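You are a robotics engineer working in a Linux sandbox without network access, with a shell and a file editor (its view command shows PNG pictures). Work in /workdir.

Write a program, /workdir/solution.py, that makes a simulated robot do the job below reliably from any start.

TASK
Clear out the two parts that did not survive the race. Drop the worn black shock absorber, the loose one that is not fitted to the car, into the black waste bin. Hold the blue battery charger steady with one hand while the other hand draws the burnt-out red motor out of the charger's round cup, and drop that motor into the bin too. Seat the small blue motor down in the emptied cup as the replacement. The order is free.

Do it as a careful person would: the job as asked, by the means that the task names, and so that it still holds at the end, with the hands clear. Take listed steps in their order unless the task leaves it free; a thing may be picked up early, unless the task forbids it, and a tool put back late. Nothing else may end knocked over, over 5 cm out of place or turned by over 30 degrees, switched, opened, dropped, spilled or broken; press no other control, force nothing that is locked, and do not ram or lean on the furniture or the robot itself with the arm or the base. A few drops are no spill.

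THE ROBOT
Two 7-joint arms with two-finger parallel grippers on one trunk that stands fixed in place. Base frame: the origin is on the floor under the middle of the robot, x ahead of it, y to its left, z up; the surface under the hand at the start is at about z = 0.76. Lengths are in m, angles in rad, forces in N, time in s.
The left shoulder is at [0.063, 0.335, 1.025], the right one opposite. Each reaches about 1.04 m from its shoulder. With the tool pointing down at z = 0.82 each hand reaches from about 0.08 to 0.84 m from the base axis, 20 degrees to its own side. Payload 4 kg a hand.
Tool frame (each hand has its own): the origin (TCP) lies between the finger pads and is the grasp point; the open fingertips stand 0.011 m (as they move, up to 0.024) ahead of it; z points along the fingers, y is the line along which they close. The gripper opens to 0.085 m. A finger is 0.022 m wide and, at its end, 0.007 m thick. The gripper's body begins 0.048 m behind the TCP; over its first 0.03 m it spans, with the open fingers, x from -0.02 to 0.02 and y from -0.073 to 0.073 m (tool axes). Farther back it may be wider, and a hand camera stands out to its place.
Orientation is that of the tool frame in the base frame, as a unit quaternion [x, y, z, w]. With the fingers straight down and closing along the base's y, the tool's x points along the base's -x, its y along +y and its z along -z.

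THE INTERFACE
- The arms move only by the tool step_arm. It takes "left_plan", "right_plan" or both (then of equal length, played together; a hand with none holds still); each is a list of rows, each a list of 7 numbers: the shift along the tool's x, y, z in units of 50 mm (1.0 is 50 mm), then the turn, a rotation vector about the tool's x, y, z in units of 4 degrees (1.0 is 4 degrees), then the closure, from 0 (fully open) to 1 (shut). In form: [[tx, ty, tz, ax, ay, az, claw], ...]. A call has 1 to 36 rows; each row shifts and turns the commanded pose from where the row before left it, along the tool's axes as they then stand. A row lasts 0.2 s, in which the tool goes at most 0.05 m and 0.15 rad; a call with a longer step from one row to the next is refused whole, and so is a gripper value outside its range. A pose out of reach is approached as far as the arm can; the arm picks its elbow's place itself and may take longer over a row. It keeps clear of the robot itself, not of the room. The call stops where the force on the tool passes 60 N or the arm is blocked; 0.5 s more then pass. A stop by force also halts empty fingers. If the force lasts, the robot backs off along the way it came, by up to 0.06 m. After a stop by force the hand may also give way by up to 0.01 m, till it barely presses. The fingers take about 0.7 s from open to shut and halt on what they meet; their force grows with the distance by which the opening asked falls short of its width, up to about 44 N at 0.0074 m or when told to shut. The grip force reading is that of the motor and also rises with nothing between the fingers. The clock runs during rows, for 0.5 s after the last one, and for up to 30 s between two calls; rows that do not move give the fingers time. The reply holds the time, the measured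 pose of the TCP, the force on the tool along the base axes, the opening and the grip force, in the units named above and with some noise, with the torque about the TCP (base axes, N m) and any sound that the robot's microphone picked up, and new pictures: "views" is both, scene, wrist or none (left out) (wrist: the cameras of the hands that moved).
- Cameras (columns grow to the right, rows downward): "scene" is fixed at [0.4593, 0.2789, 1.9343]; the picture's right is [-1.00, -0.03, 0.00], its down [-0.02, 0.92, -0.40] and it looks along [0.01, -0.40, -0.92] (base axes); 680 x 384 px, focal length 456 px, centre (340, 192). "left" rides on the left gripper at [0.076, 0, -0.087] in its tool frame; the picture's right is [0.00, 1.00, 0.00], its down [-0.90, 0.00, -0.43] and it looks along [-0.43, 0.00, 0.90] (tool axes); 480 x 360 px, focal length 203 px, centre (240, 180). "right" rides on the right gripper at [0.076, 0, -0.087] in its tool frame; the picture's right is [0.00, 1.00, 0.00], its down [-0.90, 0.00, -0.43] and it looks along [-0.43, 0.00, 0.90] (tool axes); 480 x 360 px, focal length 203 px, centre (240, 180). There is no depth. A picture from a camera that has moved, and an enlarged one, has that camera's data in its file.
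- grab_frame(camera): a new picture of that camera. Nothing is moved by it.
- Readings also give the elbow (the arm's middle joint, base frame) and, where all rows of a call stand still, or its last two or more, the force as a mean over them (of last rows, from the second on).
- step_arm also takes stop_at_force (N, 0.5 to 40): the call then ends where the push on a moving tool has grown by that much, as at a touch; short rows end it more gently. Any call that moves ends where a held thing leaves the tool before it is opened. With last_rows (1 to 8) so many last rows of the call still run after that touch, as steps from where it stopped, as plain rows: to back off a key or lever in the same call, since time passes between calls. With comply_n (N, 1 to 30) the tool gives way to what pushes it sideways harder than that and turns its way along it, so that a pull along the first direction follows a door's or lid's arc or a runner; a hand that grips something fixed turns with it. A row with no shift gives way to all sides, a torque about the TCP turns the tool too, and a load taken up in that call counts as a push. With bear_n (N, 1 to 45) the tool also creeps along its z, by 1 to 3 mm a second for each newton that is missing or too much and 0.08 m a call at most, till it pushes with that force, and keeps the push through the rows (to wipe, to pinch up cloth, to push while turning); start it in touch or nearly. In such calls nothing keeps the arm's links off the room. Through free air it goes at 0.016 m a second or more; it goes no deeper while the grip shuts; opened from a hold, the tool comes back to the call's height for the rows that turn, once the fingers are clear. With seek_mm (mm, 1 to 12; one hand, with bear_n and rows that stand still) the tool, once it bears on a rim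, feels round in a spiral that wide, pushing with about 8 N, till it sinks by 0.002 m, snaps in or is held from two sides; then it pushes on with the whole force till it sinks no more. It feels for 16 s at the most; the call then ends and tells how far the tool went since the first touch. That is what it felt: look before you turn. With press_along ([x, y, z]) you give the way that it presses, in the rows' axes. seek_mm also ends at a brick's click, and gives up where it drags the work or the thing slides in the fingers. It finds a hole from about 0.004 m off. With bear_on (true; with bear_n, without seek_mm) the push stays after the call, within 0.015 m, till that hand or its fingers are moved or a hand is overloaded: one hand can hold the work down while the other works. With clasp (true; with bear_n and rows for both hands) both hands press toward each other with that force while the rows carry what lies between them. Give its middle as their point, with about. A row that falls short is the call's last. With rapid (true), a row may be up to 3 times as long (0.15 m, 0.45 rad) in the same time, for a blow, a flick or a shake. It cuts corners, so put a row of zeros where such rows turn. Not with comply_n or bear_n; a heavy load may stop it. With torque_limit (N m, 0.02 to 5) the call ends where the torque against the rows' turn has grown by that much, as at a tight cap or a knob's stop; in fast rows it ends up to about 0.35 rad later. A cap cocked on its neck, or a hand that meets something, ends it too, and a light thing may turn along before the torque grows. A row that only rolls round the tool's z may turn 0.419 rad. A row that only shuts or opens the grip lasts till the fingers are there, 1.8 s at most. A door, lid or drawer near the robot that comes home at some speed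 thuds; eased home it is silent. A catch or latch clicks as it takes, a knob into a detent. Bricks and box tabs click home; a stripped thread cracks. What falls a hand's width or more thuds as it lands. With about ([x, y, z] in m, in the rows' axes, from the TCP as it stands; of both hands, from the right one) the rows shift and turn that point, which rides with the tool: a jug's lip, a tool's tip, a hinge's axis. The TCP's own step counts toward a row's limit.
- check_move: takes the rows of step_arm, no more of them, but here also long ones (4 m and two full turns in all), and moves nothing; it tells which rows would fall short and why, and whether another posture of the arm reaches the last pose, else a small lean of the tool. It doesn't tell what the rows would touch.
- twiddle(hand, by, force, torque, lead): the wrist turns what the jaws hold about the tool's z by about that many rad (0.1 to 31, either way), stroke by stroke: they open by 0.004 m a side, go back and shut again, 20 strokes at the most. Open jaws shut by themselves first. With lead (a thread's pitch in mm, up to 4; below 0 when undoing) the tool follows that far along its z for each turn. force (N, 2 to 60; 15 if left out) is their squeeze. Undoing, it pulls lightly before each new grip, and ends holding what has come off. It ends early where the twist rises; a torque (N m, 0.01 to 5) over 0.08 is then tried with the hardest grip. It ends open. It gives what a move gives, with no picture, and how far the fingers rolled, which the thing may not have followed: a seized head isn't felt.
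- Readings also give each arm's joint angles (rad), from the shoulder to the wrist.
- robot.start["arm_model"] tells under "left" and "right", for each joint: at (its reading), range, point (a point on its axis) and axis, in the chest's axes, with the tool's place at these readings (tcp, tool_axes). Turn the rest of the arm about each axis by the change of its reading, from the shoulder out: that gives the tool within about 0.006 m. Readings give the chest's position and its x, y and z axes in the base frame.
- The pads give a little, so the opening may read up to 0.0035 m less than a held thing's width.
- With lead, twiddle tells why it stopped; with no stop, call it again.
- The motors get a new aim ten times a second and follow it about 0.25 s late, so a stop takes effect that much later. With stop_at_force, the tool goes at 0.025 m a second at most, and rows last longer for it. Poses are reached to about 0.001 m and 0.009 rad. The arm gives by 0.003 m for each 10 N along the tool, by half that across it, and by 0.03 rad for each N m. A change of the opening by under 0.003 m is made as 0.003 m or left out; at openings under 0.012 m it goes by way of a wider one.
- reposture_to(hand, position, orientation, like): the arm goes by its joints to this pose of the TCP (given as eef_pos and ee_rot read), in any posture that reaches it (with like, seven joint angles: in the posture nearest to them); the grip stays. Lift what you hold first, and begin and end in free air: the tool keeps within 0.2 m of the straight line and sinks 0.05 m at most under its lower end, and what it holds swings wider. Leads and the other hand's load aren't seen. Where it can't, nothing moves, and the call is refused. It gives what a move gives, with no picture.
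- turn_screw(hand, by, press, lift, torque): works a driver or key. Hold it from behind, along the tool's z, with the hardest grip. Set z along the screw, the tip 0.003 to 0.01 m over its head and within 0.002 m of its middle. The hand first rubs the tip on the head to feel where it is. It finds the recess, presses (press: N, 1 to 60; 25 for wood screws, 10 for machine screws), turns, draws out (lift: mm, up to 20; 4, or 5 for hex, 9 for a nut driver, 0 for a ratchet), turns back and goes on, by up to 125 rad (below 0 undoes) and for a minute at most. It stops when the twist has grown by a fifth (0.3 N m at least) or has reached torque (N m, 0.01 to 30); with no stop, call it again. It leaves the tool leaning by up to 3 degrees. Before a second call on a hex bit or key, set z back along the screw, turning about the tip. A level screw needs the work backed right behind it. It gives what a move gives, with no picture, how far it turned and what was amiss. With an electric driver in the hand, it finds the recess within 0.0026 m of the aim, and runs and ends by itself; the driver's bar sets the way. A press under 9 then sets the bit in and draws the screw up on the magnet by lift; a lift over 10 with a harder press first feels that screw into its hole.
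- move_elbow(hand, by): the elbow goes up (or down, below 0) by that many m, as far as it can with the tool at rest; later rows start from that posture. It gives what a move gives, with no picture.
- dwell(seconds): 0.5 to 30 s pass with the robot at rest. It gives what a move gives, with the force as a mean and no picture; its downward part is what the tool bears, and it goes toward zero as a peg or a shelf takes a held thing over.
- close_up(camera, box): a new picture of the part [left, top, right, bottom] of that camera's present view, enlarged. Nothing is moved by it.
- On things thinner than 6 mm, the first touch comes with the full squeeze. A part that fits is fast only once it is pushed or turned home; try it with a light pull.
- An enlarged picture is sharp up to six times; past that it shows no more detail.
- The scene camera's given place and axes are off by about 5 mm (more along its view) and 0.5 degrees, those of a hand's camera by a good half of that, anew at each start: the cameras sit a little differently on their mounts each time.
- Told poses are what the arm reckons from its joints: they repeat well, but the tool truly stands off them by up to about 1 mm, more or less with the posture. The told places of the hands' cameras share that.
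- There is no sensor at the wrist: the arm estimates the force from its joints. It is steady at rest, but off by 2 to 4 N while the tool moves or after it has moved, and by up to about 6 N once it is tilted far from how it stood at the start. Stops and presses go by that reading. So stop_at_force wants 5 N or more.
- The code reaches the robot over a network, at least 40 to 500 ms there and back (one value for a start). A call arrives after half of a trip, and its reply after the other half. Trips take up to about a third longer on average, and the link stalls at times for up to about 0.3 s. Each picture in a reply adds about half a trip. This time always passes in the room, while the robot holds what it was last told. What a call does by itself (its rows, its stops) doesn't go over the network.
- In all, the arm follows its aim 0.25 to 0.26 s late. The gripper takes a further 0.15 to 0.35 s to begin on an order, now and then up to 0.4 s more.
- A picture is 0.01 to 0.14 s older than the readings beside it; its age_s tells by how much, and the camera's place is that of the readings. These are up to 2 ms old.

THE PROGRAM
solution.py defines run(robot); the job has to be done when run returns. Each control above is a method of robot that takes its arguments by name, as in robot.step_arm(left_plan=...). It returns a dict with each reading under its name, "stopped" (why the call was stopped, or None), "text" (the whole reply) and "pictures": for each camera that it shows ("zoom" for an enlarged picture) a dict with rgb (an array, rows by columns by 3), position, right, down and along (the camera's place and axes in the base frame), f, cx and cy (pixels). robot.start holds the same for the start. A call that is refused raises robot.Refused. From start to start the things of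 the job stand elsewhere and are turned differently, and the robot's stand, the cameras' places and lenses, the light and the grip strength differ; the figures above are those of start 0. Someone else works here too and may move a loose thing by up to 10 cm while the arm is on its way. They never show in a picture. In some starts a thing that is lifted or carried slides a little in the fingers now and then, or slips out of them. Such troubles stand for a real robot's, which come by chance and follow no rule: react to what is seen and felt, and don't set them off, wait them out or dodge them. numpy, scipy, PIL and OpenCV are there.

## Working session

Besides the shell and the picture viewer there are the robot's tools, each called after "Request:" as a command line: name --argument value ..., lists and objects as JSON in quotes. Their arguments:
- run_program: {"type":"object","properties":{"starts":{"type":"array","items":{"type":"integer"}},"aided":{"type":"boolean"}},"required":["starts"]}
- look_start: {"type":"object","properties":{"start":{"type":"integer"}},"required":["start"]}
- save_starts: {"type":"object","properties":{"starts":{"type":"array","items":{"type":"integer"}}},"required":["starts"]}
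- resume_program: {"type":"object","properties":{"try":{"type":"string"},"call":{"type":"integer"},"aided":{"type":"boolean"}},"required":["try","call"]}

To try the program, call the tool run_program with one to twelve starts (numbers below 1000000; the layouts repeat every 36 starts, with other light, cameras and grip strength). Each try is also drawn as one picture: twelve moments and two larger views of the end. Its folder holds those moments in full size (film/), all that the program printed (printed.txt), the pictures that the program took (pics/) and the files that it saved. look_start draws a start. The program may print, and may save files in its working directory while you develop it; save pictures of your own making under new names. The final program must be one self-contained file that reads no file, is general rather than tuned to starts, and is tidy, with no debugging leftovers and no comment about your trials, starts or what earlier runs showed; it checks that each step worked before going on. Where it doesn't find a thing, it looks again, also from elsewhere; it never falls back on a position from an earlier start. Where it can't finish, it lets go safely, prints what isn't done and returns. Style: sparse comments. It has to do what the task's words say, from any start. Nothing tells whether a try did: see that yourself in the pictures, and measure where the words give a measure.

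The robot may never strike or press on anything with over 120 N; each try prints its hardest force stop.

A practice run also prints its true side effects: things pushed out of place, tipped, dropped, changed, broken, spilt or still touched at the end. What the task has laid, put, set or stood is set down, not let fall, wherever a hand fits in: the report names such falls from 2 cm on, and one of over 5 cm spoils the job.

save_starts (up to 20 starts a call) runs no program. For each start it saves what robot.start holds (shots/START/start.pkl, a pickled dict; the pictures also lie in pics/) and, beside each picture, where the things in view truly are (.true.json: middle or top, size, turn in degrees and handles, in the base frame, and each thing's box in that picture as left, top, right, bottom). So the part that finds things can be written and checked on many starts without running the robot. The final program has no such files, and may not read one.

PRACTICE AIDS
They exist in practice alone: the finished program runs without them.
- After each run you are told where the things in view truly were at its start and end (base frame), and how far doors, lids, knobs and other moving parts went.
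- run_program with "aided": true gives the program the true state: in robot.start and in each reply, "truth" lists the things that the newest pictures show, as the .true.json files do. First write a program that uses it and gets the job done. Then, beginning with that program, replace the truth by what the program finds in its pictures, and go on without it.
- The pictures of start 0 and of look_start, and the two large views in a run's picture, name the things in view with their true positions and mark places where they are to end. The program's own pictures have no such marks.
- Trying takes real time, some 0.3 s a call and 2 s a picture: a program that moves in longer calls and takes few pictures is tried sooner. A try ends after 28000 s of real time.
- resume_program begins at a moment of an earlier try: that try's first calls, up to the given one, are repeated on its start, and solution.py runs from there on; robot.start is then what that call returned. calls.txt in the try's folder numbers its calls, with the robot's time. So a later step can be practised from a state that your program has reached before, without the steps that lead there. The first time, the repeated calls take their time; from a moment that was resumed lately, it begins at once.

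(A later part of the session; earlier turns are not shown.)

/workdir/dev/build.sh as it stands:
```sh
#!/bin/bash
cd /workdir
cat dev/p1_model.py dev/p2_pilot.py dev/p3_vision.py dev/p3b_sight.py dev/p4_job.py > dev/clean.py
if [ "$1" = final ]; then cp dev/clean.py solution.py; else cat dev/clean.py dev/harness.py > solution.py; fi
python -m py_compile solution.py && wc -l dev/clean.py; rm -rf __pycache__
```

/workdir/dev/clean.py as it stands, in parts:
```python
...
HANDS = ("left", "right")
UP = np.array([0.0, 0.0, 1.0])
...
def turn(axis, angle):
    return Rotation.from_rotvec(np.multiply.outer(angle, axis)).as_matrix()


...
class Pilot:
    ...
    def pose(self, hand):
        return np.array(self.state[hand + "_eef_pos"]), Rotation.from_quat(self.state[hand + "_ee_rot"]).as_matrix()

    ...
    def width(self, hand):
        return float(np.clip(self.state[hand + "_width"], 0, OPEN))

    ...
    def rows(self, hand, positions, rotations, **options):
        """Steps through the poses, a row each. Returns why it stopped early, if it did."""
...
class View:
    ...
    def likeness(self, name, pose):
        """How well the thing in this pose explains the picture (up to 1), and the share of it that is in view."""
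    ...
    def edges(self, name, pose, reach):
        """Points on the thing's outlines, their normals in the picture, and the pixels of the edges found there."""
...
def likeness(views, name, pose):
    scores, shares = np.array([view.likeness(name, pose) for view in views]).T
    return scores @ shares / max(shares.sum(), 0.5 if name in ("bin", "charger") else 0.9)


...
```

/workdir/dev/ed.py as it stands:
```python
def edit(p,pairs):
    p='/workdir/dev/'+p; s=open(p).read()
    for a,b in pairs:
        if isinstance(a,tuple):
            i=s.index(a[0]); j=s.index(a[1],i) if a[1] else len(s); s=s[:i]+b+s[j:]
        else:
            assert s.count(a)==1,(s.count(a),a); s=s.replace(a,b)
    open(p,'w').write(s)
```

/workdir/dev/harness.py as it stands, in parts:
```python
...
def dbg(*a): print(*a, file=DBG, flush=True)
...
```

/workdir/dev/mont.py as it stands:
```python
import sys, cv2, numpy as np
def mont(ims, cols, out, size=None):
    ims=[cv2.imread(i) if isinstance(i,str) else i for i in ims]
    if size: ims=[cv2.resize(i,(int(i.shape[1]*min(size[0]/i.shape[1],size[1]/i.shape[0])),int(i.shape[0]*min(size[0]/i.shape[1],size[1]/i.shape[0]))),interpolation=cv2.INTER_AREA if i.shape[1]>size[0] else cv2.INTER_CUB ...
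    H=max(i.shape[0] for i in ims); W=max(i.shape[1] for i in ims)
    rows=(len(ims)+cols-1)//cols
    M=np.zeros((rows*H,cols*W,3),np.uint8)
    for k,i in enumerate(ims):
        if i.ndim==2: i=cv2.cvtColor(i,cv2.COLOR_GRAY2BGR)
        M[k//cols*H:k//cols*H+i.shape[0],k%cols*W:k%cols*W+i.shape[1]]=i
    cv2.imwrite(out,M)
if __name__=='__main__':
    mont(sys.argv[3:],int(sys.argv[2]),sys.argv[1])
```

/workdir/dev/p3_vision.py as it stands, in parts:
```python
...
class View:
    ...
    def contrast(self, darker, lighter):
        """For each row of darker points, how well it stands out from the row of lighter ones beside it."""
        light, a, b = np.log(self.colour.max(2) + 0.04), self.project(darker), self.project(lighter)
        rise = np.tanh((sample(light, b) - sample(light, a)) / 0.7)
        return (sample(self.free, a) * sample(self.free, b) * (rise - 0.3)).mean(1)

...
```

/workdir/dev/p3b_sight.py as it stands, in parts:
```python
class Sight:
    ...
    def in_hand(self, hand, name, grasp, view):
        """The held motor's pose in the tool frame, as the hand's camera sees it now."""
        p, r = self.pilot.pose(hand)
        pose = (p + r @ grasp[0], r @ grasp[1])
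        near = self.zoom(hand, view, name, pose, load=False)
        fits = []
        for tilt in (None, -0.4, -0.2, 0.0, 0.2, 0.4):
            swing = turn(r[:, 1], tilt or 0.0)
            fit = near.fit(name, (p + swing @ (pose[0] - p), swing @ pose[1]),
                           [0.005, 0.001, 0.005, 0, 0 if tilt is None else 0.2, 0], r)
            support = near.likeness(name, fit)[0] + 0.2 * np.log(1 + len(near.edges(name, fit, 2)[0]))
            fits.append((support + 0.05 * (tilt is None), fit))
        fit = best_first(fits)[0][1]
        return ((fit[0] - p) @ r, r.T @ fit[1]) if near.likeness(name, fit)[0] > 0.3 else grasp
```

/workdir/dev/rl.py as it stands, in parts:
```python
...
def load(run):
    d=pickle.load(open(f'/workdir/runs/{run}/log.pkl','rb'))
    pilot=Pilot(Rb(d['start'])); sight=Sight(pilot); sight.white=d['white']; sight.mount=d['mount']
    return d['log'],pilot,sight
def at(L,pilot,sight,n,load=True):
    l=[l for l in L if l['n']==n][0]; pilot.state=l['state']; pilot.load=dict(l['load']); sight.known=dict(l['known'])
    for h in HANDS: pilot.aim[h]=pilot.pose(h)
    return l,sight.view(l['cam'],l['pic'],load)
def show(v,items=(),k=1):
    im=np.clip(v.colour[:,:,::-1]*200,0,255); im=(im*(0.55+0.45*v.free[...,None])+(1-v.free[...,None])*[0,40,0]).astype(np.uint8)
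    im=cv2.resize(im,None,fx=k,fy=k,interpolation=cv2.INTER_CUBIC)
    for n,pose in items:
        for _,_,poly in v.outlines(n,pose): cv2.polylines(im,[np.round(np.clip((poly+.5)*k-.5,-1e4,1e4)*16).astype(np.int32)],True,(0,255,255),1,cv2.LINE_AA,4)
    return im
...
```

```bash
cd /workdir; python dev/rl.py 033_start171 52 53 55 56 033_start143 30 31; grep -h "in_hand" -A1 runs/029*/dbg.txt runs/030*/dbg.txt runs/033*/dbg.txt runs/02[5-8]*/dbg.txt | grep moved | cut -c1-150
```

```text
   -> pic37 moved [0.3 0.0 -0.3] [0.544 0.004 0.890] ax[0.00 -0.00 1.00] err[0.4 0.0 0.7] true yaw-23 tilt0
   -> pic21 moved [-3.7 -0.6 5.3] [0.744 0.014 0.883] ax[0.00 0.00 1.00] err[1.9 -0.3 -5.5] true yaw-25 tilt0
   -> pic28 moved [-0.6 0.7 3.4] [0.725 0.083 0.885] ax[-0.03 -0.00 1.00] err[1.0 -1.6 -3.6] true yaw-91 tilt0
   -> pic32 moved [0.9 -0.4 2.0] [0.724 -0.105 0.886] ax[-0.00 0.00 1.00] err[0.3 -0.3 -0.6] true yaw92 tilt0
   -> pic30 moved [-1.4 0.2 3.8] [0.611 0.056 0.885] ax[-0.03 -0.00 1.00] err[-0.2 -0.7 -3.0] true yaw-13 tilt0
   -> pic27 moved [0.2 -0.7 0.6] [0.601 0.107 0.889] ax[-0.00 0.00 1.00] err[-0.6 0.1 -0.4] true yaw-92 tilt0
   -> pic21 moved [-0.5 0.5 0.9] [0.544 0.025 0.887] ax[-0.00 0.00 1.00] err[0.2 0.2 -0.7] true yaw147 tilt0
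   -> pic47 moved [-1.8 -0.2 5.7] [0.444 0.063 0.887] ax[0.00 -0.00 1.00] err[-0.6 -5.2 -0.9] true yaw-163 tilt0
   -> pic33 moved [2.1 -1.1 3.5] [0.539 0.016 0.887] ax[-0.08 -0.01 1.00] err[2.9 1.8 -1.7] true yaw-60 tilt0
   -> pic29 moved [1.5 0.8 -2.8] [0.629 0.121 0.893] ax[-0.00 -0.01 1.00] err[0.8 -1.9 2.8] true yaw18 tilt0
   -> pic22 moved [-0.7 -0.3 0.7] [0.724 -0.025 0.888] ax[-0.00 0.00 1.00] err[0.7 -0.6 0.0] true yaw-172 tilt0
   -> pic21 moved [0.9 0.5 0.0] [0.512 0.160 0.889] ax[-0.00 -0.00 1.00] err[-0.6 -0.8 0.5] true yaw173 tilt0
   -> pic27 moved [-0.7 0.9 0.2] [0.419 0.245 0.889] ax[0.00 -0.00 1.00] err[0.6 0.3 -0.4] true yaw54 tilt0
   -> pic30 moved [0.4 -0.9 2.2] [0.456 0.066 0.888] ax[-0.00 0.00 1.00] err[0.4 -1.8 -0.1] true yaw-173 tilt0
   -> pic34 moved [0.5 -0.8 -0.4] [0.592 0.103 0.890] ax[0.00 -0.00 1.00] err[0.1 0.8 1.6] true yaw17 tilt0
   -> pic30 moved [-1.2 -0.3 -0.2] [0.367 0.110 0.889] ax[-0.00 -0.00 1.00] err[-1.0 0.3 -0.8] true yaw-19 tilt0
   -> pic30 moved [-1.7 -1.1 3.6] [0.563 -0.009 0.885] ax[0.00 -0.00 1.00] err[0.7 0.7 0.2] true yaw156 tilt0
   -> pic32 moved [-0.4 -0.6 -0.9] [0.391 0.148 0.890] ax[0.00 0.00 1.00] err[1.3 -0.3 0.3] true yaw-111 tilt0
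   -> pic31 moved [0.4 0.3 -1.4] [0.615 0.074 0.891] ax[0.00 -0.00 1.00] err[1.0 -0.6 1.9] true yaw-169 tilt0
   -> pic43 moved [-0.1 0.5 -0.0] [0.438 0.261 0.889] ax[-0.00 0.00 1.00] err[0.7 -0.1 -0.5] true yaw130 tilt0
   -> pic27 moved [-0.1 0.3 0.2] [0.473 0.248 0.889] ax[-0.00 -0.00 1.00] err[0.2 -0.1 -0.3] true yaw121 tilt0
   -> pic29 moved [-1.2 0.0 0.5] [0.449 0.143 0.888] ax[-0.00 -0.00 1.00] err[-0.1 -0.4 -0.2] true yaw-112 tilt0
   -> pic30 moved [-0.8 -0.8 0.9] [0.566 0.052 0.888] ax[-0.00 -0.00 1.00] err[0.8 0.7 -1.1] true yaw64 tilt0
   -> pic29 moved [-0.0 0.1 -0.3] [0.436 0.072 0.889] ax[-0.00 -0.00 1.00] err[1.1 -0.3 0.3] true yaw-168 tilt0
   -> pic33 moved [-0.1 1.1 2.0] [0.475 0.251 0.887] ax[0.00 -0.00 1.00] err[-1.1 -0.0 -0.7] true yaw-144 tilt0
   -> pic27 moved [-0.0 0.2 1.6] [0.519 0.130 0.888] ax[-0.00 -0.00 1.00] err[-0.4 0.2 -1.5] true yaw-179 tilt0
   -> pic31 moved [-2.2 -0.5 5.4] [0.726 0.060 0.885] ax[0.00 0.00 1.00] err[2.5 -0.8 -4.2] true yaw-23 tilt0
   -> pic29 moved [-0.3 0.1 1.5] [0.551 0.121 0.887] ax[0.00 0.00 1.00] err[-0.5 0.3 -1.3] true yaw-84 tilt0
   -> pic32 moved [-1.3 -0.6 3.3] [0.663 0.145 0.885] ax[-0.02 0.04 1.00] err[0.4 0.8 -3.1] true yaw3 tilt0
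   -> pic27 moved [0.0 0.4 -0.4] [0.403 0.122 0.890] ax[0.00 -0.00 1.00] err[-0.0 -0.7 0.7] true yaw-126 tilt0
   -> pic30 moved [-0.8 0.2 -0.7] [0.581 0.045 0.888] ax[0.00 0.01 1.00] err[1.6 0.1 0.3] true yaw149 tilt0
   -> pic48 moved [0.1 0.7 0.7] [0.613 0.151 0.889] ax[0.00 -0.00 1.00] err[0.4 0.1 -0.3] true yaw96 tilt0
   -> pic53 moved [-11.1 -0.2 -0.0] [0.718 0.171 0.883] ax[0.21 0.00 0.98] err[-4.0 0.3 18.5] true yaw34 tilt1
   -> pic56 moved [-1.5 0.7 19.1] [0.726 0.170 0.873] ax[-0.17 -0.06 0.98] err[0.3 0.9 0.4] true yaw55 tilt10
   -> pic28 moved [-0.3 0.2 1.2] [0.581 0.515 0.888] ax[0.00 0.00 1.00] err[-0.2 0.5 -0.5] true yaw34 tilt0
   -> pic33 moved [-1.1 0.9 0.5] [0.566 0.048 0.888] ax[0.00 0.00 1.00] err[-0.3 -0.8 -0.6] true yaw74 tilt0
   -> pic27 moved [-1.7 -0.6 2.9] [0.536 0.013 0.886] ax[-0.00 0.00 1.00] err[0.4 0.4 -3.0] true yaw-66 tilt0
```

View /workdir/v/rl.png

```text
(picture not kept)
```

```bash
cd /workdir; sed -n 130,290p dev/p3_vision.py
```

```text
    def outlines(self, name, pose):
        """Kind, corners and their pixels of each part's outline, the rearmost part first."""
        height, found = (self.eye - pose[0]) @ pose[1][:, 2], []
        for kind, corners in sorted(LOOKS[name], key=lambda part: -abs(height - part[1][:, 2].mean())):
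            pixels = self.project(corners @ pose[1].T + pose[0])
            hull = cv2.convexHull(pixels.astype(np.float32), returnPoints=False)[:, 0]
            found.append((kind, corners[hull], pixels[hull]))
        return found

    def likeness(self, name, pose):
        """How well the thing in this pose explains the picture (up to 1), and the share of it that is in view."""
        outlines = self.outlines(name, pose)
        pixels = np.vstack([outline[2] for outline in outlines])
        span = np.ptp(pixels, axis=0).max()
        if span > 4 * self.size[0] or span < 4 or np.any(pixels.max(0) < 0) or np.any(pixels.min(0) > self.size):
            return 0.0, 0.0
        step = max(span / 70, 0.5)
        corner, count = pixels.min(0) - 6 * step, (np.ptp(pixels, axis=0) / step + 13).astype(int)
        label = np.zeros(count[::-1], np.uint8)
        for k, (_, _, polygon) in enumerate(outlines):
            fill(label, (polygon - corner) / step, k + 1)
        warp = np.array([[step, 0, corner[0]], [0, step, corner[1]]])

        def crop(image):
            return cv2.warpAffine(image, warp, tuple(count), flags=cv2.INTER_LINEAR | cv2.WARP_INVERSE_MAP)

        free, outside = crop(self.free), cv2.dilate(label, np.ones((3, 3))) == 0
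        total, area, seen = 0.0, 0.0, free[label > 0].mean()
        for kind in {outline[0] for outline in outlines} - {"any"}:
            mask = np.array([False] + [outline[0] == kind for outline in outlines])[label]
            if mask.any():
                around = (cv2.dilate(np.uint8(mask), np.ones((11, 11))) > 0) & ~mask
                spill = (crop(self.kinds[kind]) * outside * free)[around].sum() / (free[around].sum() + 1)
                weight = {"gold": 3, "dim": 0.4}.get(kind, 1)
                total += weight * (crop(self.match[kind])[mask].sum() - spill * free[mask].sum())
                area += weight * free[mask].sum()
                if kind == LOOKS[name][0][0]:
                    seen = min(seen, free[mask].mean())
        return total / (area + 1), seen

    def edges(self, name, pose, reach):
        """Points on the thing's outlines, their normals in the picture, and the pixels of the edges found there."""
        outlines = self.outlines(name, pose)
        label = np.zeros(self.size[::-1], np.float32)
        for k, (_, _, polygon) in enumerate(outlines):
            fill(label, polygon, k + 1)
        kinds = np.array(["any"] + [outline[0] for outline in outlines])
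        mixes = np.array([CONTRAST.get(kind, (0, 0, 0)) for kind in kinds], float)
        points, normals, owners = [], [], []
        for k, (_, corners, polygon) in enumerate(outlines):
            sides = np.roll(polygon, -1, 0) - polygon
            lengths = np.linalg.norm(sides, axis=1)
            run = np.r_[0, np.cumsum(lengths)]
            place = np.interp(np.arange(1, run[-1], 3), run, np.arange(len(run)))
            side = place.astype(int)
            points.append(corners[side] + (np.roll(corners, -1, 0) - corners)[side] * (place - side)[:, None])
            normals.append(sides[side, ::-1] * [1, -1] / lengths[side, None])
            owners.append(np.full(len(side), k + 1))
        pixels = self.project(np.vstack(points) @ pose[1].T + pose[0])
        shown = np.all((pixels > 0) & (pixels < self.size), axis=1)
        points, normals, owners = (np.concatenate(part)[shown] for part in (points, normals, owners))
        pixels = pixels[shown]
        if not shown.any():
            return points, normals, pixels
        offsets = np.arange(-reach - 1, reach + 1.1, 0.5)
        lines = pixels[:, None] + normals[:, None] * offsets[:, None]
        inner, outer = cv2.remap(label, (pixels[:, None] + normals[:, None] * [[-1.5], [1.5]]).astype(np.float32),
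                                 None, cv2.INTER_NEAREST).astype(int).T
        mix = mixes[inner] - mixes[outer]
        profile = (sample(self.colour, lines) * mix[:, None]).sum(2)
        slope = profile[:, :-4] - profile[:, 4:]
        peak = np.argmax(slope * np.exp(-0.5 * (offsets[2:-2] / reach) ** 2), axis=1).clip(1, slope.shape[1] - 2)
        before, top, after = (slope[np.arange(len(peak)), peak + k] for k in (-1, 0, 1))
        good = (inner == owners) & (outer < owners) & (sample(self.free, lines).min(1) > 0.9)
        good &= (top > 0.035) & (top >= before) & (top >= after)
        found = offsets[peak + 2] + 0.25 * (after - before) / np.maximum(2 * top - before - after, 1e-6)
        return points[good], normals[good], (pixels + normals * found[:, None])[good]

    def fit(self, name, pose, give, axes=np.eye(3), reach=0.005):
        """Lays the thing's outlines on the picture's edges; give is its freedom along and about the axes."""
        middle = middle_of(name)
        scale = self.f / np.linalg.norm(pose[0] - self.eye)

        def moved(x):
            rotation = Rotation.from_rotvec(axes @ (x[3:] * give[3:])).as_matrix() @ pose[1]
            return pose[0] + axes @ (x[:3] * give[:3]) + (pose[1] - rotation) @ middle, rotation

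        def misses(x):
            p, r = moved(x)
            return ((self.project(points @ r.T + p) - pixels) * normals).sum(1)

        x, give = np.zeros(6), np.array(give)
        for share in (1, 0.7, 0.4, 0.2, 0.1):
            width = max(reach * scale * share, 2.0)
            points, normals, pixels = self.edges(name, moved(x), int(np.ceil(width)))
            if len(points) < 12:
                break
            for _ in range(3):
                miss = misses(x)
                slopes = np.array([misses(x + 1e-3 * e) - miss for e in np.eye(6)]) * 1e3
                weighted = slopes * min(1, 40 / len(miss)) / (0.3 * width) ** 2 / (1 + (miss / (0.4 * width)) ** 2) ** 2
                x = x - np.linalg.solve(weighted @ slopes.T + np.eye(6), weighted @ miss + x)
        return moved(x)

    def contrast(self, darker, lighter):
        """For each row of darker points, how well it stands out from the row of lighter ones beside it."""
        light, a, b = np.log(self.colour.max(2) + 0.04), self.project(darker), self.project(lighter)
        rise = np.tanh((sample(light, b) - sample(light, a)) / 0.7)
        return (sample(self.free, a) * sample(self.free, b) * (rise - 0.3)).mean(1)

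    def rim_near(self, point):
        """The middle of the bin's rim, a ring that is darker within; None unless it stands out near the point."""
        ring, middle = heading(np.arange(90) * np.pi / 45), np.r_[point[:2], BIN_TOP]
        for step, count, band in ((0.005, 26, 0.007), (0.001, 8, 0.004)):
            middles = middle + lattice(step, count)
            contrast = self.contrast(*(middles[:, None] + ring * (BIN_RADIUS + side) for side in (-band, band)))
            middle = middles[np.argmax(contrast)]
            rivals = contrast[np.linalg.norm(middles - middle, axis=1) > 0.025]
            if len(rivals) and contrast.max() < max(0.15, rivals.max() + 0.08):
                return None
        return middle

    def bench_error(self, bench):
        """How far the bench stands from this pose, judged by the edges of its mat if they are seen from above."""
        line = self.eye - np.r_[placed(board_of(bench), MAT_EDGES[1, 0]), TABLE_Z]
        if np.linalg.norm(line) > 0.45 or unit(line)[2] < 0.85:
            return np.zeros(3)
        points, shifts = np.linspace(MAT_EDGES[:, 0], MAT_EDGES[:, 1], 12), lattice(0.001, 12)
        rows = [placed(board_of(bench), points + side * MAT_EDGES[:, 2]).reshape(-1, 2) for side in (-0.002, 0.002)]
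        contrast = self.contrast(*(np.c_[row, np.full(len(row), TABLE_Z + 0.002)] + shifts[:, None] for row in rows))
        contrast -= 2 * np.linalg.norm(shifts, axis=1)
        return shifts[np.argmax(contrast)] * (contrast.max() > 0.17)

    def blobs(self, kind, z):
        """Pixels at the middle of the larger patches of a kind of colour that lie over the floor."""
        mask = cv2.morphologyEx(np.uint8(self.kinds[kind] * self.free > 0.5), cv2.MORPH_CLOSE, np.ones((3, 3)))
        _, _, stats, middles = cv2.connectedComponentsWithStats(mask)
        return [pixel for pixel, area in zip(middles[1:], stats[1:, 4]) if area >= 8
                and area * (np.linalg.norm(self.on_level(pixel, z) - self.eye) / self.f) ** 2 > 8e-5]


def likeness(views, name, pose):
    scores, shares = np.array([view.likeness(name, pose) for view in views]).T
    return scores @ shares / max(shares.sum(), 0.5 if name in ("bin", "charger") else 0.9)


def polish(views, name, pose, step, swing=0.0, shares=(1, 0.5, 0.25)):
    """Shifts and turns the thing on its level for as long as that makes it more like the pictures."""
    best, moves = likeness(views, name, pose), np.eye(3 if swing else 2, 3) * [step, step, swing]
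    for share in shares:
        for _ in range(8):
            pivot = pose[1] @ middle_of(name)
            tries = [(pose[0] + [x, y, 0] + pivot - turn(UP, yaw) @ pivot, turn(UP, yaw) @ pose[1])
                     for x, y, yaw in np.vstack([moves, -moves]) * share]
            scores = [likeness(views, name, candidate) for candidate in tries]
            if max(scores) <= best:
                break
            best, pose = max(scores), tries[np.argmax(scores)]
    return best, pose
```

```bash
cd /workdir/dev; cat > q21.py <<'EOF'
import sys,glob,re,time; A=sys.argv[1:]; sys.argv=sys.argv[:1]
exec(open('/workdir/dev/rl.py').read().split("if __name__")[0])
E=[]
for run in sorted(sum((glob.glob('/workdir/runs/'+a) for a in A),[])):
    try: ns=[int(n) for n in re.findall(r'-> pic(\d+) moved',open(run+'/dbg.txt').read())]
    except OSError: continue
    run=run.split('/')[-1]
    if not ns: continue
    try: L,pilot,sight=load(run)
    except Exception as e: continue
    for n in ns:
        l,near=at(L,pilot,sight,n,load=False); hand,name,grasp=l['held']
        sight.zoom=lambda *a,**k: near
        g=sight.in_hand(hand,'blue',grasp,None); p,r=pilot.pose(hand)
        T=[t for k in L if k['n'] in(n,n-1) for t in k['truth'] or [] if t['name']=='electric motor' and 'centre' in t]
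        ax=(r@g[1])[:,2]; c=p+r@g[0]+ax*0.027
        if not T: continue
        t=min(T,key=lambda t:np.linalg.norm(c-t['centre'])); e=(c-t['centre'])*1000; tl=np.degrees(np.arccos(min(1,ax[2])))
        base_e=e-ax*27*1.0+np.array([0,0,27]) if t['tilt']<1.5 else e
        E.append([np.hypot(*base_e[:2]),e[2],tl-t['tilt']])
        if E[-1][0]>2.5 or abs(e[2])>4 or abs(E[-1][2])>3 or t['tilt']>2: print(run,n,np.round(e,1),'base xy',round(E[-1][0],1),'tilt',round(tl),'true',t['tilt'],'tool tilt',round(np.degrees(np.arccos(-r[2,2]))))
E=np.abs(E); print(len(E),'median',np.median(E,0).round(1),'p90',np.percentile(E,90,axis=0).round(1),'max',E.max(0).round(1))
EOF
cd ..; timeout 280 python dev/q21.py '02[0-9]*' '03*'
cd dev; cat > /tmp/e.py <<'EOF'
from ed import edit
edit('p3b_sight.py',[("""        for tilt in (None, -0.4, -0.2, 0.0, 0.2, 0.4):
            swing = turn(r[:, 1], tilt or 0.0)
            fit = near.fit(name, (p + swing @ (pose[0] - p), swing @ pose[1]),
""","""        for tilt, slide in itertools.product((None, -0.4, -0.2, 0.0, 0.2, 0.4), (0.0, 0.009, 0.018)):
            swing = turn(r[:, 1], tilt or 0.0)
            fit = near.fit(name, (p + swing @ (pose[0] - p) - UP * slide, swing @ pose[1]),
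"""),("fits.append((support + 0.05 * (tilt is None), fit))","fits.append((support + 0.05 * (tilt is None) - 2 * slide, fit))")])
EOF
PYTHONPATH=. python /tmp/e.py; ./build.sh; cd ..; timeout 290 python dev/q21.py '02[0-9]*' '03*'
```

```text
020_start23 36 [ 2.4 -0.8 -2.2] base xy 4.8 tilt 5 true 0 tool tilt 35
020_start5 27 [ 1.4 -1.2 -5. ] base xy 1.8 tilt 0 true 0 tool tilt 40
021_start15 31 [ 1.3  0.5 -2.2] base xy 2.9 tilt 3 true 0 tool tilt 35
021_start9 29 [ 2.8 -0.9 -5.1] base xy 5.9 tilt 6 true 0 tool tilt 40
022_start31 31 [ 4.8 -5.5 18.9] base xy 7.3 tilt 0 true 1 tool tilt 20
022_start31 34 [ 6.6 -4.2 19.1] base xy 7.8 tilt 7 true 8 tool tilt 20
022_start31 37 [14.9 -1.5 13.3] base xy 14.9 tilt 0 true 36 tool tilt 27
022_start31 40 [16.1  6.5  9. ] base xy 17.4 tilt 0 true 54 tool tilt 28
022_start31 53 [-0.3 -0.  -0.9] base xy 2.2 tilt 4 true 0 tool tilt 65
022_start31 68 [ 0.1 -8.6 19.4] base xy 8.5 tilt 0 true 0 tool tilt 20
022_start31 71 [-0.9 -8.3 19.4] base xy 8.4 tilt 22 true 23 tool tilt 20
022_start31 74 [ 1.6 -0.5 21.3] base xy 1.7 tilt 0 true 5 tool tilt 42
022_start31 77 [-0.  -0.9 19.4] base xy 0.9 tilt 11 true 10 tool tilt 42
029_start112 21 [ 1.9 -0.3 -5.5] base xy 1.9 tilt 0 true 0 tool tilt 45
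029_start122 47 [-0.6 -5.2 -0.9] base xy 5.2 tilt 0 true 0 tool tilt 45
029_start123 33 [ 2.9  1.8 -1.7] base xy 5.5 tilt 5 true 0 tool tilt 35
033_start143 31 [ 2.5 -0.8 -4.2] base xy 2.5 tilt 0 true 0 tool tilt 45
033_start171 53 [-4.   0.3 18.5] base xy 9.7 tilt 12 true 1 tool tilt 30
033_start171 56 [ 0.3 -0.1  0.4] base xy 0.3 tilt 10 true 10 tool tilt 43
61 median [1.  0.9 0.2] p90 [ 7.3 18.5  4.6] max [17.4 21.3 53.7]
1845 dev/clean.py
020_start23 36 [ 2.4 -0.8 -2.2] base xy 4.8 tilt 5 true 0 tool tilt 35
020_start5 27 [ 1.4 -1.2 -5. ] base xy 1.8 tilt 0 true 0 tool tilt 40
020_start9 21 [ 3.3 -1.1 -5. ] base xy 7.5 tilt 9 true 0 tool tilt 40
021_start15 31 [ 1.3  0.5 -2.2] base xy 2.9 tilt 3 true 0 tool tilt 35
021_start9 29 [ 1.9 -0.5 -5.5] base xy 3.4 tilt 3 true 0 tool tilt 40
022_start31 31 [ 4.8 -5.5 18.9] base xy 7.3 tilt 0 true 1 tool tilt 20
022_start31 34 [ 6.6 -4.2 19.1] base xy 7.8 tilt 7 true 8 tool tilt 20
022_start31 37 [14.9 -1.5 13.3] base xy 14.9 tilt 0 true 36 tool tilt 27
022_start31 40 [16.1  6.5  9. ] base xy 17.4 tilt 0 true 54 tool tilt 28
022_start31 53 [-0.3 -0.  -0.9] base xy 2.2 tilt 4 true 0 tool tilt 65
022_start31 68 [ 0.1 -8.6 19.4] base xy 8.5 tilt 0 true 0 tool tilt 20
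022_start31 71 [-0.9 -8.3 19.4] base xy 8.4 tilt 22 true 23 tool tilt 20
022_start31 74 [ 1.6 -0.5 21.3] base xy 1.7 tilt 0 true 5 tool tilt 42
022_start31 77 [ 0.3 -2.2 16.7] base xy 2.2 tilt 7 true 10 tool tilt 42
029_start112 21 [ 1.9 -0.3 -5.5] base xy 1.9 tilt 0 true 0 tool tilt 45
029_start122 47 [-0.6 -5.2 -0.9] base xy 5.2 tilt 0 true 0 tool tilt 45
029_start123 33 [ 2.9  1.8 -1.7] base xy 5.5 tilt 5 true 0 tool tilt 35
033_start143 31 [ 2.5 -0.8 -4.2] base xy 2.5 tilt 0 true 0 tool tilt 45
033_start171 56 [ 0.3 -0.1  0.4] base xy 0.3 tilt 10 true 10 tool tilt 43
61 median [1.1 0.9 0.2] p90 [ 7.3 13.3  4.4] max [17.4 21.3 53.7]
```

```bash
cd /workdir; cat > dev/q22.py <<'EOF'
import sys; A=sys.argv[1:]; sys.argv=sys.argv[:1]
exec(open('/workdir/dev/rl.py').read().split("if __name__")[0])
ims=[]
for a in A:
    if '_' in a: L,pilot,sight=load(a); continue
    n=int(a); l,near=at(L,pilot,sight,n,load=False); hand,name,grasp=l['held']
    sight.zoom=lambda *a,**k: near
    g=sight.in_hand(hand,'blue',grasp,None); p,r=pilot.pose(hand); pose=(p+r@g[0],r@g[1])
    print(n,'like',near.likeness('blue',pose),'same',g is grasp,'width',pilot.width(hand), 'white',near.white)
    im=show(near,[('blue',pose)]); ims.append(cv2.resize(im,(480,360)))
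    ims.append(cv2.resize(cv2.cvtColor(np.uint8(near.kinds['blue']*255),cv2.COLOR_GRAY2BGR),(480,360)))
while len(ims)%4: ims.append(ims[0]*0)
cv2.imwrite('/workdir/v/rl.png',cv2.resize(np.vstack([np.hstack(ims[i:i+4]) for i in range(0,len(ims),4)]),None,fx=.75,fy=.75,interpolation=cv2.INTER_AREA))
EOF
python dev/q22.py 022_start31 31 34 68 74 029_start122 47 020_start9 21
```

```text
31 like (np.float32(0.8803371), np.float32(0.916334)) same False width 0.0353 white [190.62305 184.42758 172.94939]
34 like (np.float32(0.88573253), np.float32(0.9041853)) same False width 0.0353 white [190.62305 184.42758 172.94939]
68 like (np.float32(0.7795857), np.float32(0.9206817)) same False width 0.0353 white [190.62305 184.42758 172.94939]
74 like (np.float32(0.88013846), np.float32(0.8945494)) same False width 0.0357 white [190.62305 184.42758 172.94939]
47 like (np.float32(0.7889841), np.float32(0.9451632)) same False width 0.0357 white [184.21672 173.36214 158.51404]
21 like (np.float32(0.8601216), np.float32(0.9168076)) same False width 0.0356 white [187.80061 174.87114 157.91737]
```

View /workdir/v/rl.png

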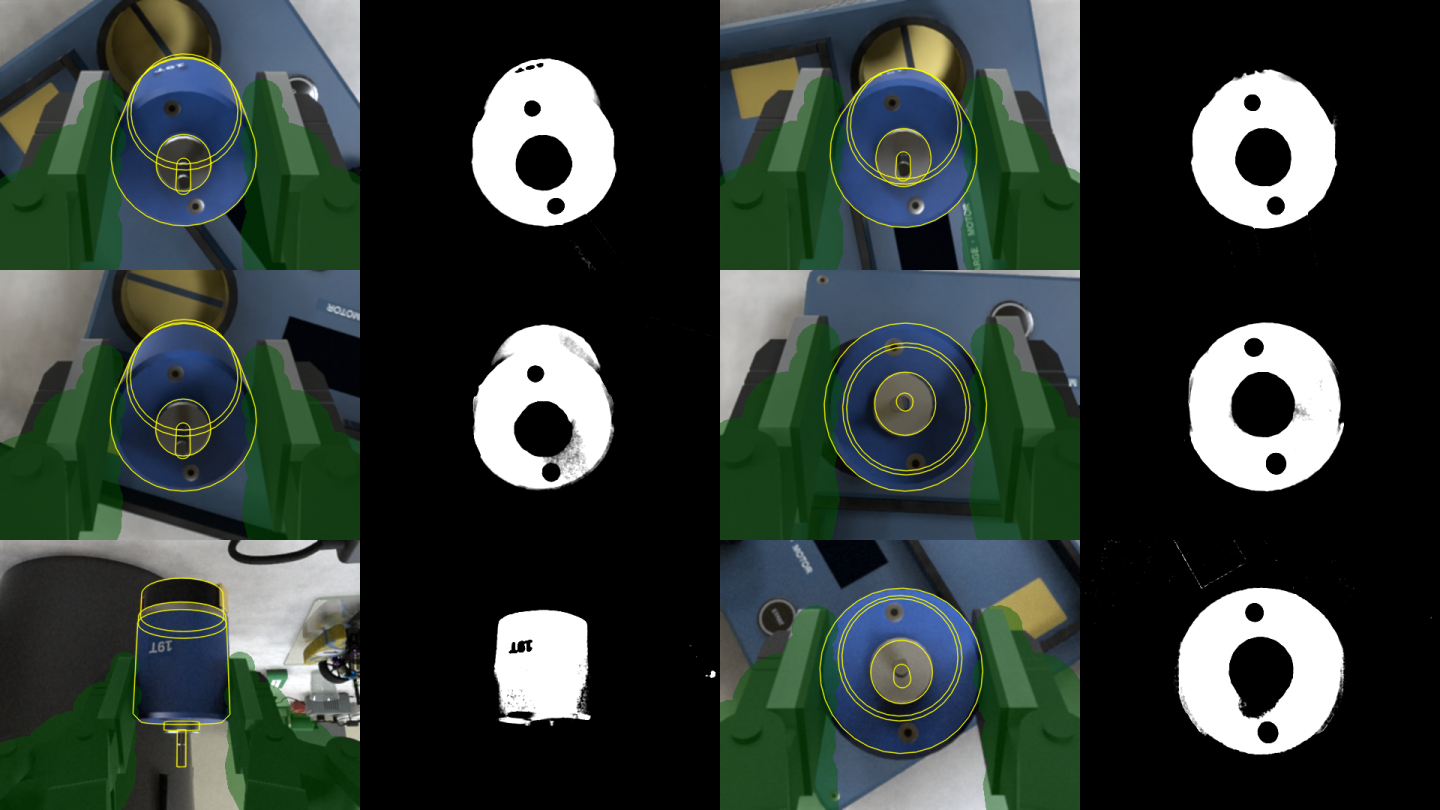

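```bash
cd /workdir; cat > /tmp/q.py <<'EOF'
import sys; A=sys.argv[1:]; sys.argv=sys.argv[:1]
exec(open('/workdir/dev/rl.py').read().split("if __name__")[0])
for a in A:
    if '_' in a: L,pilot,sight=load(a); print(a,sight.mount); continue
    n=int(a); l,near=at(L,pilot,sight,n,load=False); hand,name,grasp=l['held']
    sight.zoom=lambda *a,**k: near
    g=sight.in_hand(hand,'blue',grasp,None); p,r=pilot.pose(hand)
    T=[(k['n'],np.round((np.array(t['centre'])-p)@r*1000,1),t['tilt']) for k in L if k['n'] in(n,n-1) for t in k['truth'] or [] if t['name']=='electric motor' and 'centre' in t]
    print(n,hand,'prior',np.round((grasp[0]+grasp[1][:,2]*.027)*1000,1),'fit',np.round((g[0]+g[1][:,2]*.027)*1000,1),'true',T,'cam',np.round((near.eye-p)@r*1000,1),'f',near.f,near.centre, 'f0',[k['pic']['f'] for k in L if k['n']==n-1])
EOF
python /tmp/q.py 022_start31 31 34 68 74 020_start9 21 033_start171 53 033_start139 30; sed -n 325,355p dev/p3_vision.py; grep -n -B12 -A6 "pic31 moved" runs/022_start31/dbg.txt | cut -c1-170
```

```text
022_start31 {'left': array([ 0.01527507,  0.00120187, -0.01532015]), 'right': array([-0.00365635,  0.00199803,  0.00069218])}
31 left prior [-4.3 -0.  21.9] fit [-5.  -0.1 22. ] true [(30, array([-37.8, 360. , 125.2]), 90), (30, array([-18.4,   0.2,  37.3]), 1), (31, array([-37.8, 360. , 125.2]), 90), (31, array([-19.1,  -0.4,  37. ]), 1)] cam [  92.1    0.7 -101.9] f 715.7 [248.3  13.6] f0 [202.8]
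34 left prior [-5.  -0.1 22. ] fit [-6.3  0.4 19.8] true [(33, array([-192.6,  338.6,   64.5]), 90), (33, array([-20.3,  -0.4,  35. ]), 8), (34, array([-192.6,  338.6,   64.5]), 90), (34, array([-20.3,  -0.4,  35. ]), 8)] cam [  92.     1.2 -102.3] f 715.7 [248.3  10.1] f0 [202.8]
68 left prior [-4.3  0.  21.9] fit [-4.3  0.4 22.7] true [(67, array([185.8, 283.3, 204.4]), 90), (67, array([-19. ,   0.5,  38. ]), 0), (68, array([185.8, 283.3, 204.4]), 90), (68, array([-18.4,   0.5,  39.3]), 0)] cam [  92.     1.3 -101.9] f 721.0 [248.4  10.6] f0 [202.8]
74 left prior [-9.4 -0.3 16.3] fit [-8.3 -0.1 15.1] true [(73, array([138.3, 207.8, 291.3]), 90), (73, array([-22.5,   1.6,  30.9]), 5), (74, array([138.3, 207.8, 291.3]), 90), (74, array([-22.5,   1.6,  30.9]), 5)] cam [  91.9    1.  -102.6] f 776.6 [252.9 -27.3] f0 [202.8]
020_start9 {'left': array([-0.00248397, -0.00120232,  0.00103171]), 'right': array([ 4.12970405e-05, -1.20562049e-03, -2.86087704e-03])}
21 left prior [-8.  -0.  19.7] fit [-7.7 -0.5 26.4] true [(20, array([-189.3,  251.9,    7.2]), 90), (20, array([-7.1,  0.2, 20.4]), 0), (21, array([-189.3,  251.9,    7.2]), 90), (21, array([-7.1,  0.2, 20.4]), 0)] cam [ 74.1  -1.6 -86.4] f 700.3 [234.3  31. ] f0 [202.8]
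033_start171 {'left': array([-0.00097814, -0.00160112,  0.00019786]), 'right': array([ 0.00416963, -0.00180319, -0.00177875])}
53 left prior [-6.2 -0.  21. ] fit [-18.   -0.4  42.1] true [(52, array([-299.4,  444.6,  -22.4]), 90), (52, array([-18.5,   0. ,  42.3]), 1), (53, array([-299.4,  444.6,  -22.4]), 90), (53, array([-18.5,   0. ,  42.3]), 1)] cam [ 75.5  -1.7 -86.2] f 705.3 [232.5  17.8] f0 [202.8]
033_start139 {'left': array([-0.00231484, -0.0003986 ,  0.00532196]), 'right': array([-0.00144498,  0.00100059, -0.00068629])}
30 left prior [-4.3 -0.  21.9] fit [-5.1 -0.8 22.8] true [(29, array([-348. ,  195.5,    9.6]), 91), (29, array([-5.7, -0.4, 21.5]), 0), (30, array([-348. ,  195.5,    9.6]), 91), (30, array([-5.7, -0.4, 21.5]), 0)] cam [ 74.3  -0.7 -81.1] f 628.0 [238.  34.] f0 [202.8]
    askew_in_cup = [(r, 0.038) for r in tipped(0.75, 10)] if level == DECK_Z else []
    return [(np.eye(3), 0.032), *((r, MOTOR_RADIUS) for r in tipped(np.pi / 2, 12)), *askew_in_cup]


def pointing(axis):
    return Rotation.align_vectors([axis], [UP])[0].as_matrix()


def best_first(found):
    return sorted(found, key=lambda entry: -entry[0])


def mount_error(view, tool, width):
    """How far a hand's camera sits from its told place, in the tool frame, judged by the finger pads."""
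    y, tip = width / 2, tip_reach(width)
    # The ends of each edge of a pad, and the direction of its lighter side.
    edges = np.array([[(0.011, y + 0.0014, tip - 0.035), (0.011, y + 0.0014, tip - 0.002), (0, 1, 0)],
                      [(0.011, y + 0.0075, tip - 0.035), (0.011, y + 0.0075, tip - 0.018), (0, -1, 0)],
                      [(0.011, y + 0.002, tip - 0.0375), (0.011, y + 0.007, tip - 0.0375), (0, 0, 1)],
                      [(-0.011, y, tip - 0.035), (-0.011, y, tip - 0.004), (0, -1, 0)],
                      [(-0.008, y, tip), (0.009, y, tip), (0, -1, 0)]])
    edges = np.vstack([edges, edges * [1, -1, 1]])
    points = np.linspace(edges[:, 0], edges[:, 1], 7)
    lighter, darker = ((points + side * edges[:, 2]).reshape(-1, 3) for side in (0.0008, -0.0008))
    light, error = np.log(view.colour.mean(2) + 0.05), np.zeros(3)
    for step in (0.001, 0.0002):
        errors = error + np.transpose(grid(np.arange(-11, 12), np.arange(-11, 12), np.arange(-18, 19))) * step @ view.axes
        a, b = (sample(light, view.project(tool[0] + side @ tool[1].T - errors[:, None])) for side in (lighter, darker))
        contrast = np.tanh((a - b) / 0.35).mean(1)
        error = errors[np.argmax(contrast)]
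    return error @ tool[1] if contrast.max() > 0.5 else np.zeros(3)
66- pick_up blue t=145
67-  close_in blue t=145
68-   come_to l [0.791 0.201 0.822] az-40 t20 w60 m2.3 t=145
69-   = blue pic27 [0.798 0.192 0.819] ax[-0.01 -0.00 1.00] err[6.2 -5.5 19.2] true yaw63 tilt0
70-   come_to l [0.795 0.195 0.841] az-39 t20 w60 m2.6 t=159
71-  pinch l [0.795 0.195 0.841] az-39 t20 w60 m2.6 t=164
72-   -> width 0.0353
73- hover  t=172
74-  carry  t=172
75-   -> [0.554 0.054 0.911] tilt 20
76- lower_into_cup  t=177
77-  in_hand  t=177
78:   -> pic31 moved [-0.7 -0.1 0.1] [0.555 0.051 0.889] ax[0.00 0.00 1.00] err[4.8 -6.5 18.9] true yaw52 tilt1
79-  = charger pic32 [0.525 0.089 0.800] yaw-16 err[5.7 0.3] true yaw-16 tilt0
80-  # step_arm 180.0 ["stopped in row 2 (left hand): the force on the tool changed by as much as was asked; the commanded pose now lies on the row's line, as far along a
81-  # step_arm 198.2 ['the left tool went since the first touch: [-0.0027, 0.005, 0.0004]']
82-  -> False base [0.5721 0.0547 0.8550] F[-1.0 -1.3 0.0]
83- hover  t=200
84-  carry  t=200
```

```bash
cd /workdir; cat > dev/q23.py <<'EOF'
import sys,glob; A=sys.argv[1:]; sys.argv=sys.argv[:1]
exec(open('/workdir/dev/rl.py').read().split("if __name__")[0])
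import inspect
src=open('/workdir/dev/p3_vision.py').read(); src=src[src.index('def mount_error'):].replace("return error @ tool[1] if contrast.max() > 0.5 else np.zeros(3)","return error @ tool[1], contrast.max()").replace('def mount_error','def me2'); exec(src)
seen=set(); rows=[]
for run in sorted(sum((glob.glob('/workdir/runs/'+a) for a in A),[])):
    s=run.split('start')[-1]; run=run.split('/')[-1]
    if s in seen: continue
    try: L,pilot,sight=load(run)
    except Exception: continue
    if abs(L[0]['state']['t'])>3: continue
    seen.add(s); sight.mount={}
    for h in HANDS:
        l=[l for l in L if l['cam']==h][0]; _,v=at(L,pilot,sight,l['n'])
        e,c=me2(v,pilot.pose(h),pilot.width(h)); ev=v.axes@pilot.pose(h)[1]@e
        rows.append((c,run,h,np.round(ev*1000,1)))
E=np.array([r[3] for r in rows]); print(len(rows),'mean',E.mean(0).round(1),'sd',E.std(0).round(1),'max',np.abs(E).max(0))
for r in sorted(rows,key=lambda r:r[0])[:8]: print(r)
for r in sorted(rows,key=lambda r:-np.linalg.norm(r[3]))[:6]: print(r)
EOF
timeout 570 python dev/q23.py '02[0-9]*' '03*'
```

```text
94 mean [-0.3 -0.2  0.6] sd [1.9 1.7 3.5] max [4.6 4.6 8. ]
(np.float32(0.61378753), '033_start171', 'right', array([-1.8, -3. , -3.4]))
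(np.float32(0.62916625), '033_start143', 'right', array([1.2, 0.4, 1.6]))
(np.float32(0.6757374), '033_start144', 'right', array([0.6, 3.4, 0.2]))
(np.float32(0.681997), '030_start135', 'right', array([-0.6, -3.6, -2.4]))
(np.float32(0.6927764), '021_start15', 'right', array([ 0.8, -0.4, -3.4]))
(np.float32(0.701616), '029_start123', 'right', array([-0.8,  0.8, -1.2]))
(np.float32(0.7083928), '029_start114', 'right', array([ 0. , -0.6, -6.4]))
(np.float32(0.7124361), '020_start23', 'right', array([1. , 1.6, 1.8]))
(np.float32(0.8854129), '029_start121', 'right', array([ 4. , -1.2,  8. ]))
(np.float32(0.8434726), '033_start144', 'left', array([ 4.6, -0.4, -7.6]))
(np.float32(0.89157546), '029_start116', 'right', array([-0.2,  1.2, -7.6]))
(np.float32(0.8950251), '020_start33', 'right', array([ 1.2, -0.2,  7.4]))
(np.float32(0.87832737), '030_start128', 'left', array([-0.6, -2.4,  6.6]))
(np.float32(0.78923386), '029_start116', 'left', array([-0.2,  1.6,  6.8]))
```

```bash
cd /workdir/dev; cat > q24.py <<'EOF'
import sys,glob,re,time,pickle; A=sys.argv[1:]; sys.argv=sys.argv[:1]
exec(open('/workdir/dev/rl.py').read().split("if __name__")[0])
D=[]
for run in sorted(sum((glob.glob('/workdir/runs/'+a) for a in A),[])):
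    try: ns=[int(n) for n in re.findall(r'-> pic(\d+) moved',open(run+'/dbg.txt').read())]
    except OSError: continue
    run=run.split('/')[-1]
    if not ns: continue
    try: L,pilot,sight=load(run)
    except Exception as e: continue
    if max(np.abs(m).max() for m in sight.mount.values())>0.012: continue
    for n in ns:
        l,near=at(L,pilot,sight,n,load=False); hand,name,grasp=l['held']; p,r=pilot.pose(hand); pose=(p+r@grasp[0],r@grasp[1])
        T=[t for k in L if k['n'] in(n,n-1) for t in k['truth'] or [] if t['name']=='electric motor' and 'centre' in t]
        if not T: continue
        t=min(T,key=lambda t:np.linalg.norm(p-t['centre'])); F=[]
        for tilt,slide in itertools.product((None,-0.4,-0.2,0.0,0.2,0.4),(0.0,0.009,0.018)):
            swing=turn(r[:,1],tilt or 0.0)
            fit=near.fit(name,(p+swing@(pose[0]-p)-UP*slide,swing@pose[1]),[0.005,0.001,0.005,0,0 if tilt is None else 0.2,0],r)
            ax=fit[1][:,2]; e=(fit[0]+ax*0.027-t['centre'])*1000; be=e-ax*27+[0,0,27] if t['tilt']<1.5 else e
            F.append([tilt is None,slide,near.likeness(name,fit)[0],len(near.edges(name,fit,2)[0]),np.hypot(*be[:2]),e[2],np.degrees(np.arccos(min(1,ax[2])))-t['tilt'],np.arccos(min(1,ax@pose[1][:,2])),np.linalg.norm(fit[0]+ax*.04-pose[0]-pose[1][:,2]*.04)])
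        D.append((run,n,np.array(F,float)))
pickle.dump(D,open('/workdir/v/inhand.pkl','wb'))
EOF
cd ..; timeout 500 python dev/q24.py '02[0-9]*' '03*'; python - <<'EOF'
import pickle,numpy as np
D=pickle.load(open('/workdir/v/inhand.pkl','rb')); print(len(D))
for a in (0.05,0.08,0.12):
  for b in (0,2,4):
    for c in (0,3):
        E=[]; 
        for run,n,F in D:
            k=np.argmax(F[:,2]+0.2*np.log(1+F[:,3])+a*F[:,0]-b*F[:,1]-c*F[:,8]); E.append(np.abs(F[k,4:7]))
        E=np.array(E); print(a,b,c,E.mean(0).round(2),np.sort(E[:,0])[-4:].round(1),np.sort(E[:,1])[-3:].round(1),np.sort(E[:,2])[-4:].round(0))
EOF
```

```text
52
0.05 0 0 [1.62 1.47 0.96] [5.2 5.4 7.5 8. ] [5.2 5.5 6.1] [5. 5. 7. 9.]
0.05 0 3 [1.57 1.46 0.9 ] [5.2 5.4 7.5 8. ] [5.2 5.5 6.1] [5. 5. 7. 9.]
0.05 2 0 [1.45 1.47 0.8 ] [4.7 5.2 5.5 7.5] [5.  5.5 5.5] [3. 5. 5. 9.]
0.05 2 3 [1.44 1.33 0.76] [4.7 5.2 5.5 7.5] [5.  5.  5.5] [3. 5. 5. 9.]
0.05 4 0 [1.38 1.37 0.68] [4.7 5.2 5.5 5.9] [5.  5.1 5.5] [3. 5. 5. 6.]
0.05 4 3 [1.25 1.18 0.53] [2.9 4.7 5.2 5.5] [3.6 4.2 5. ] [2. 3. 5. 5.]
0.08 0 0 [1.07 1.33 0.21] [2.2 2.4 2.5 5.2] [5.2 5.5 5.6] [0. 0. 1. 1.]
0.08 0 3 [1.07 1.33 0.21] [2.2 2.4 2.5 5.2] [5.2 5.5 5.6] [0. 0. 1. 1.]
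0.08 2 0 [1.07 1.32 0.21] [2.2 2.4 2.5 5.2] [5.  5.5 5.5] [0. 0. 0. 1.]
0.08 2 3 [1.15 1.28 0.3 ] [2.4 2.5 4.7 5.2] [5.  5.5 5.5] [0. 0. 1. 5.]
0.08 4 0 [1.07 1.31 0.21] [2.2 2.4 2.5 5.2] [5.  5.5 5.5] [0. 0. 0. 1.]
0.08 4 3 [1.14 1.21 0.3 ] [2.4 2.5 4.7 5.2] [4.2 5.  5.5] [0. 0. 1. 5.]
0.12 0 0 [1.11 1.33 0.39] [2.4 2.5 2.8 5.2] [5.2 5.5 5.6] [ 0.  0.  1. 10.]
0.12 0 3 [1.11 1.33 0.39] [2.4 2.5 2.8 5.2] [5.2 5.5 5.6] [ 0.  0.  1. 10.]
0.12 2 0 [1.07 1.32 0.21] [2.2 2.4 2.5 5.2] [5.  5.5 5.5] [0. 0. 0. 1.]
0.12 2 3 [1.07 1.3  0.21] [2.2 2.4 2.5 5.2] [5.  5.5 5.5] [0. 0. 0. 1.]
0.12 4 0 [1.07 1.31 0.21] [2.2 2.4 2.5 5.2] [5.  5.5 5.5] [0. 0. 0. 1.]
0.12 4 3 [1.06 1.23 0.21] [2.2 2.4 2.5 5.2] [4.3 5.  5.5] [0. 0. 0. 1.]
```

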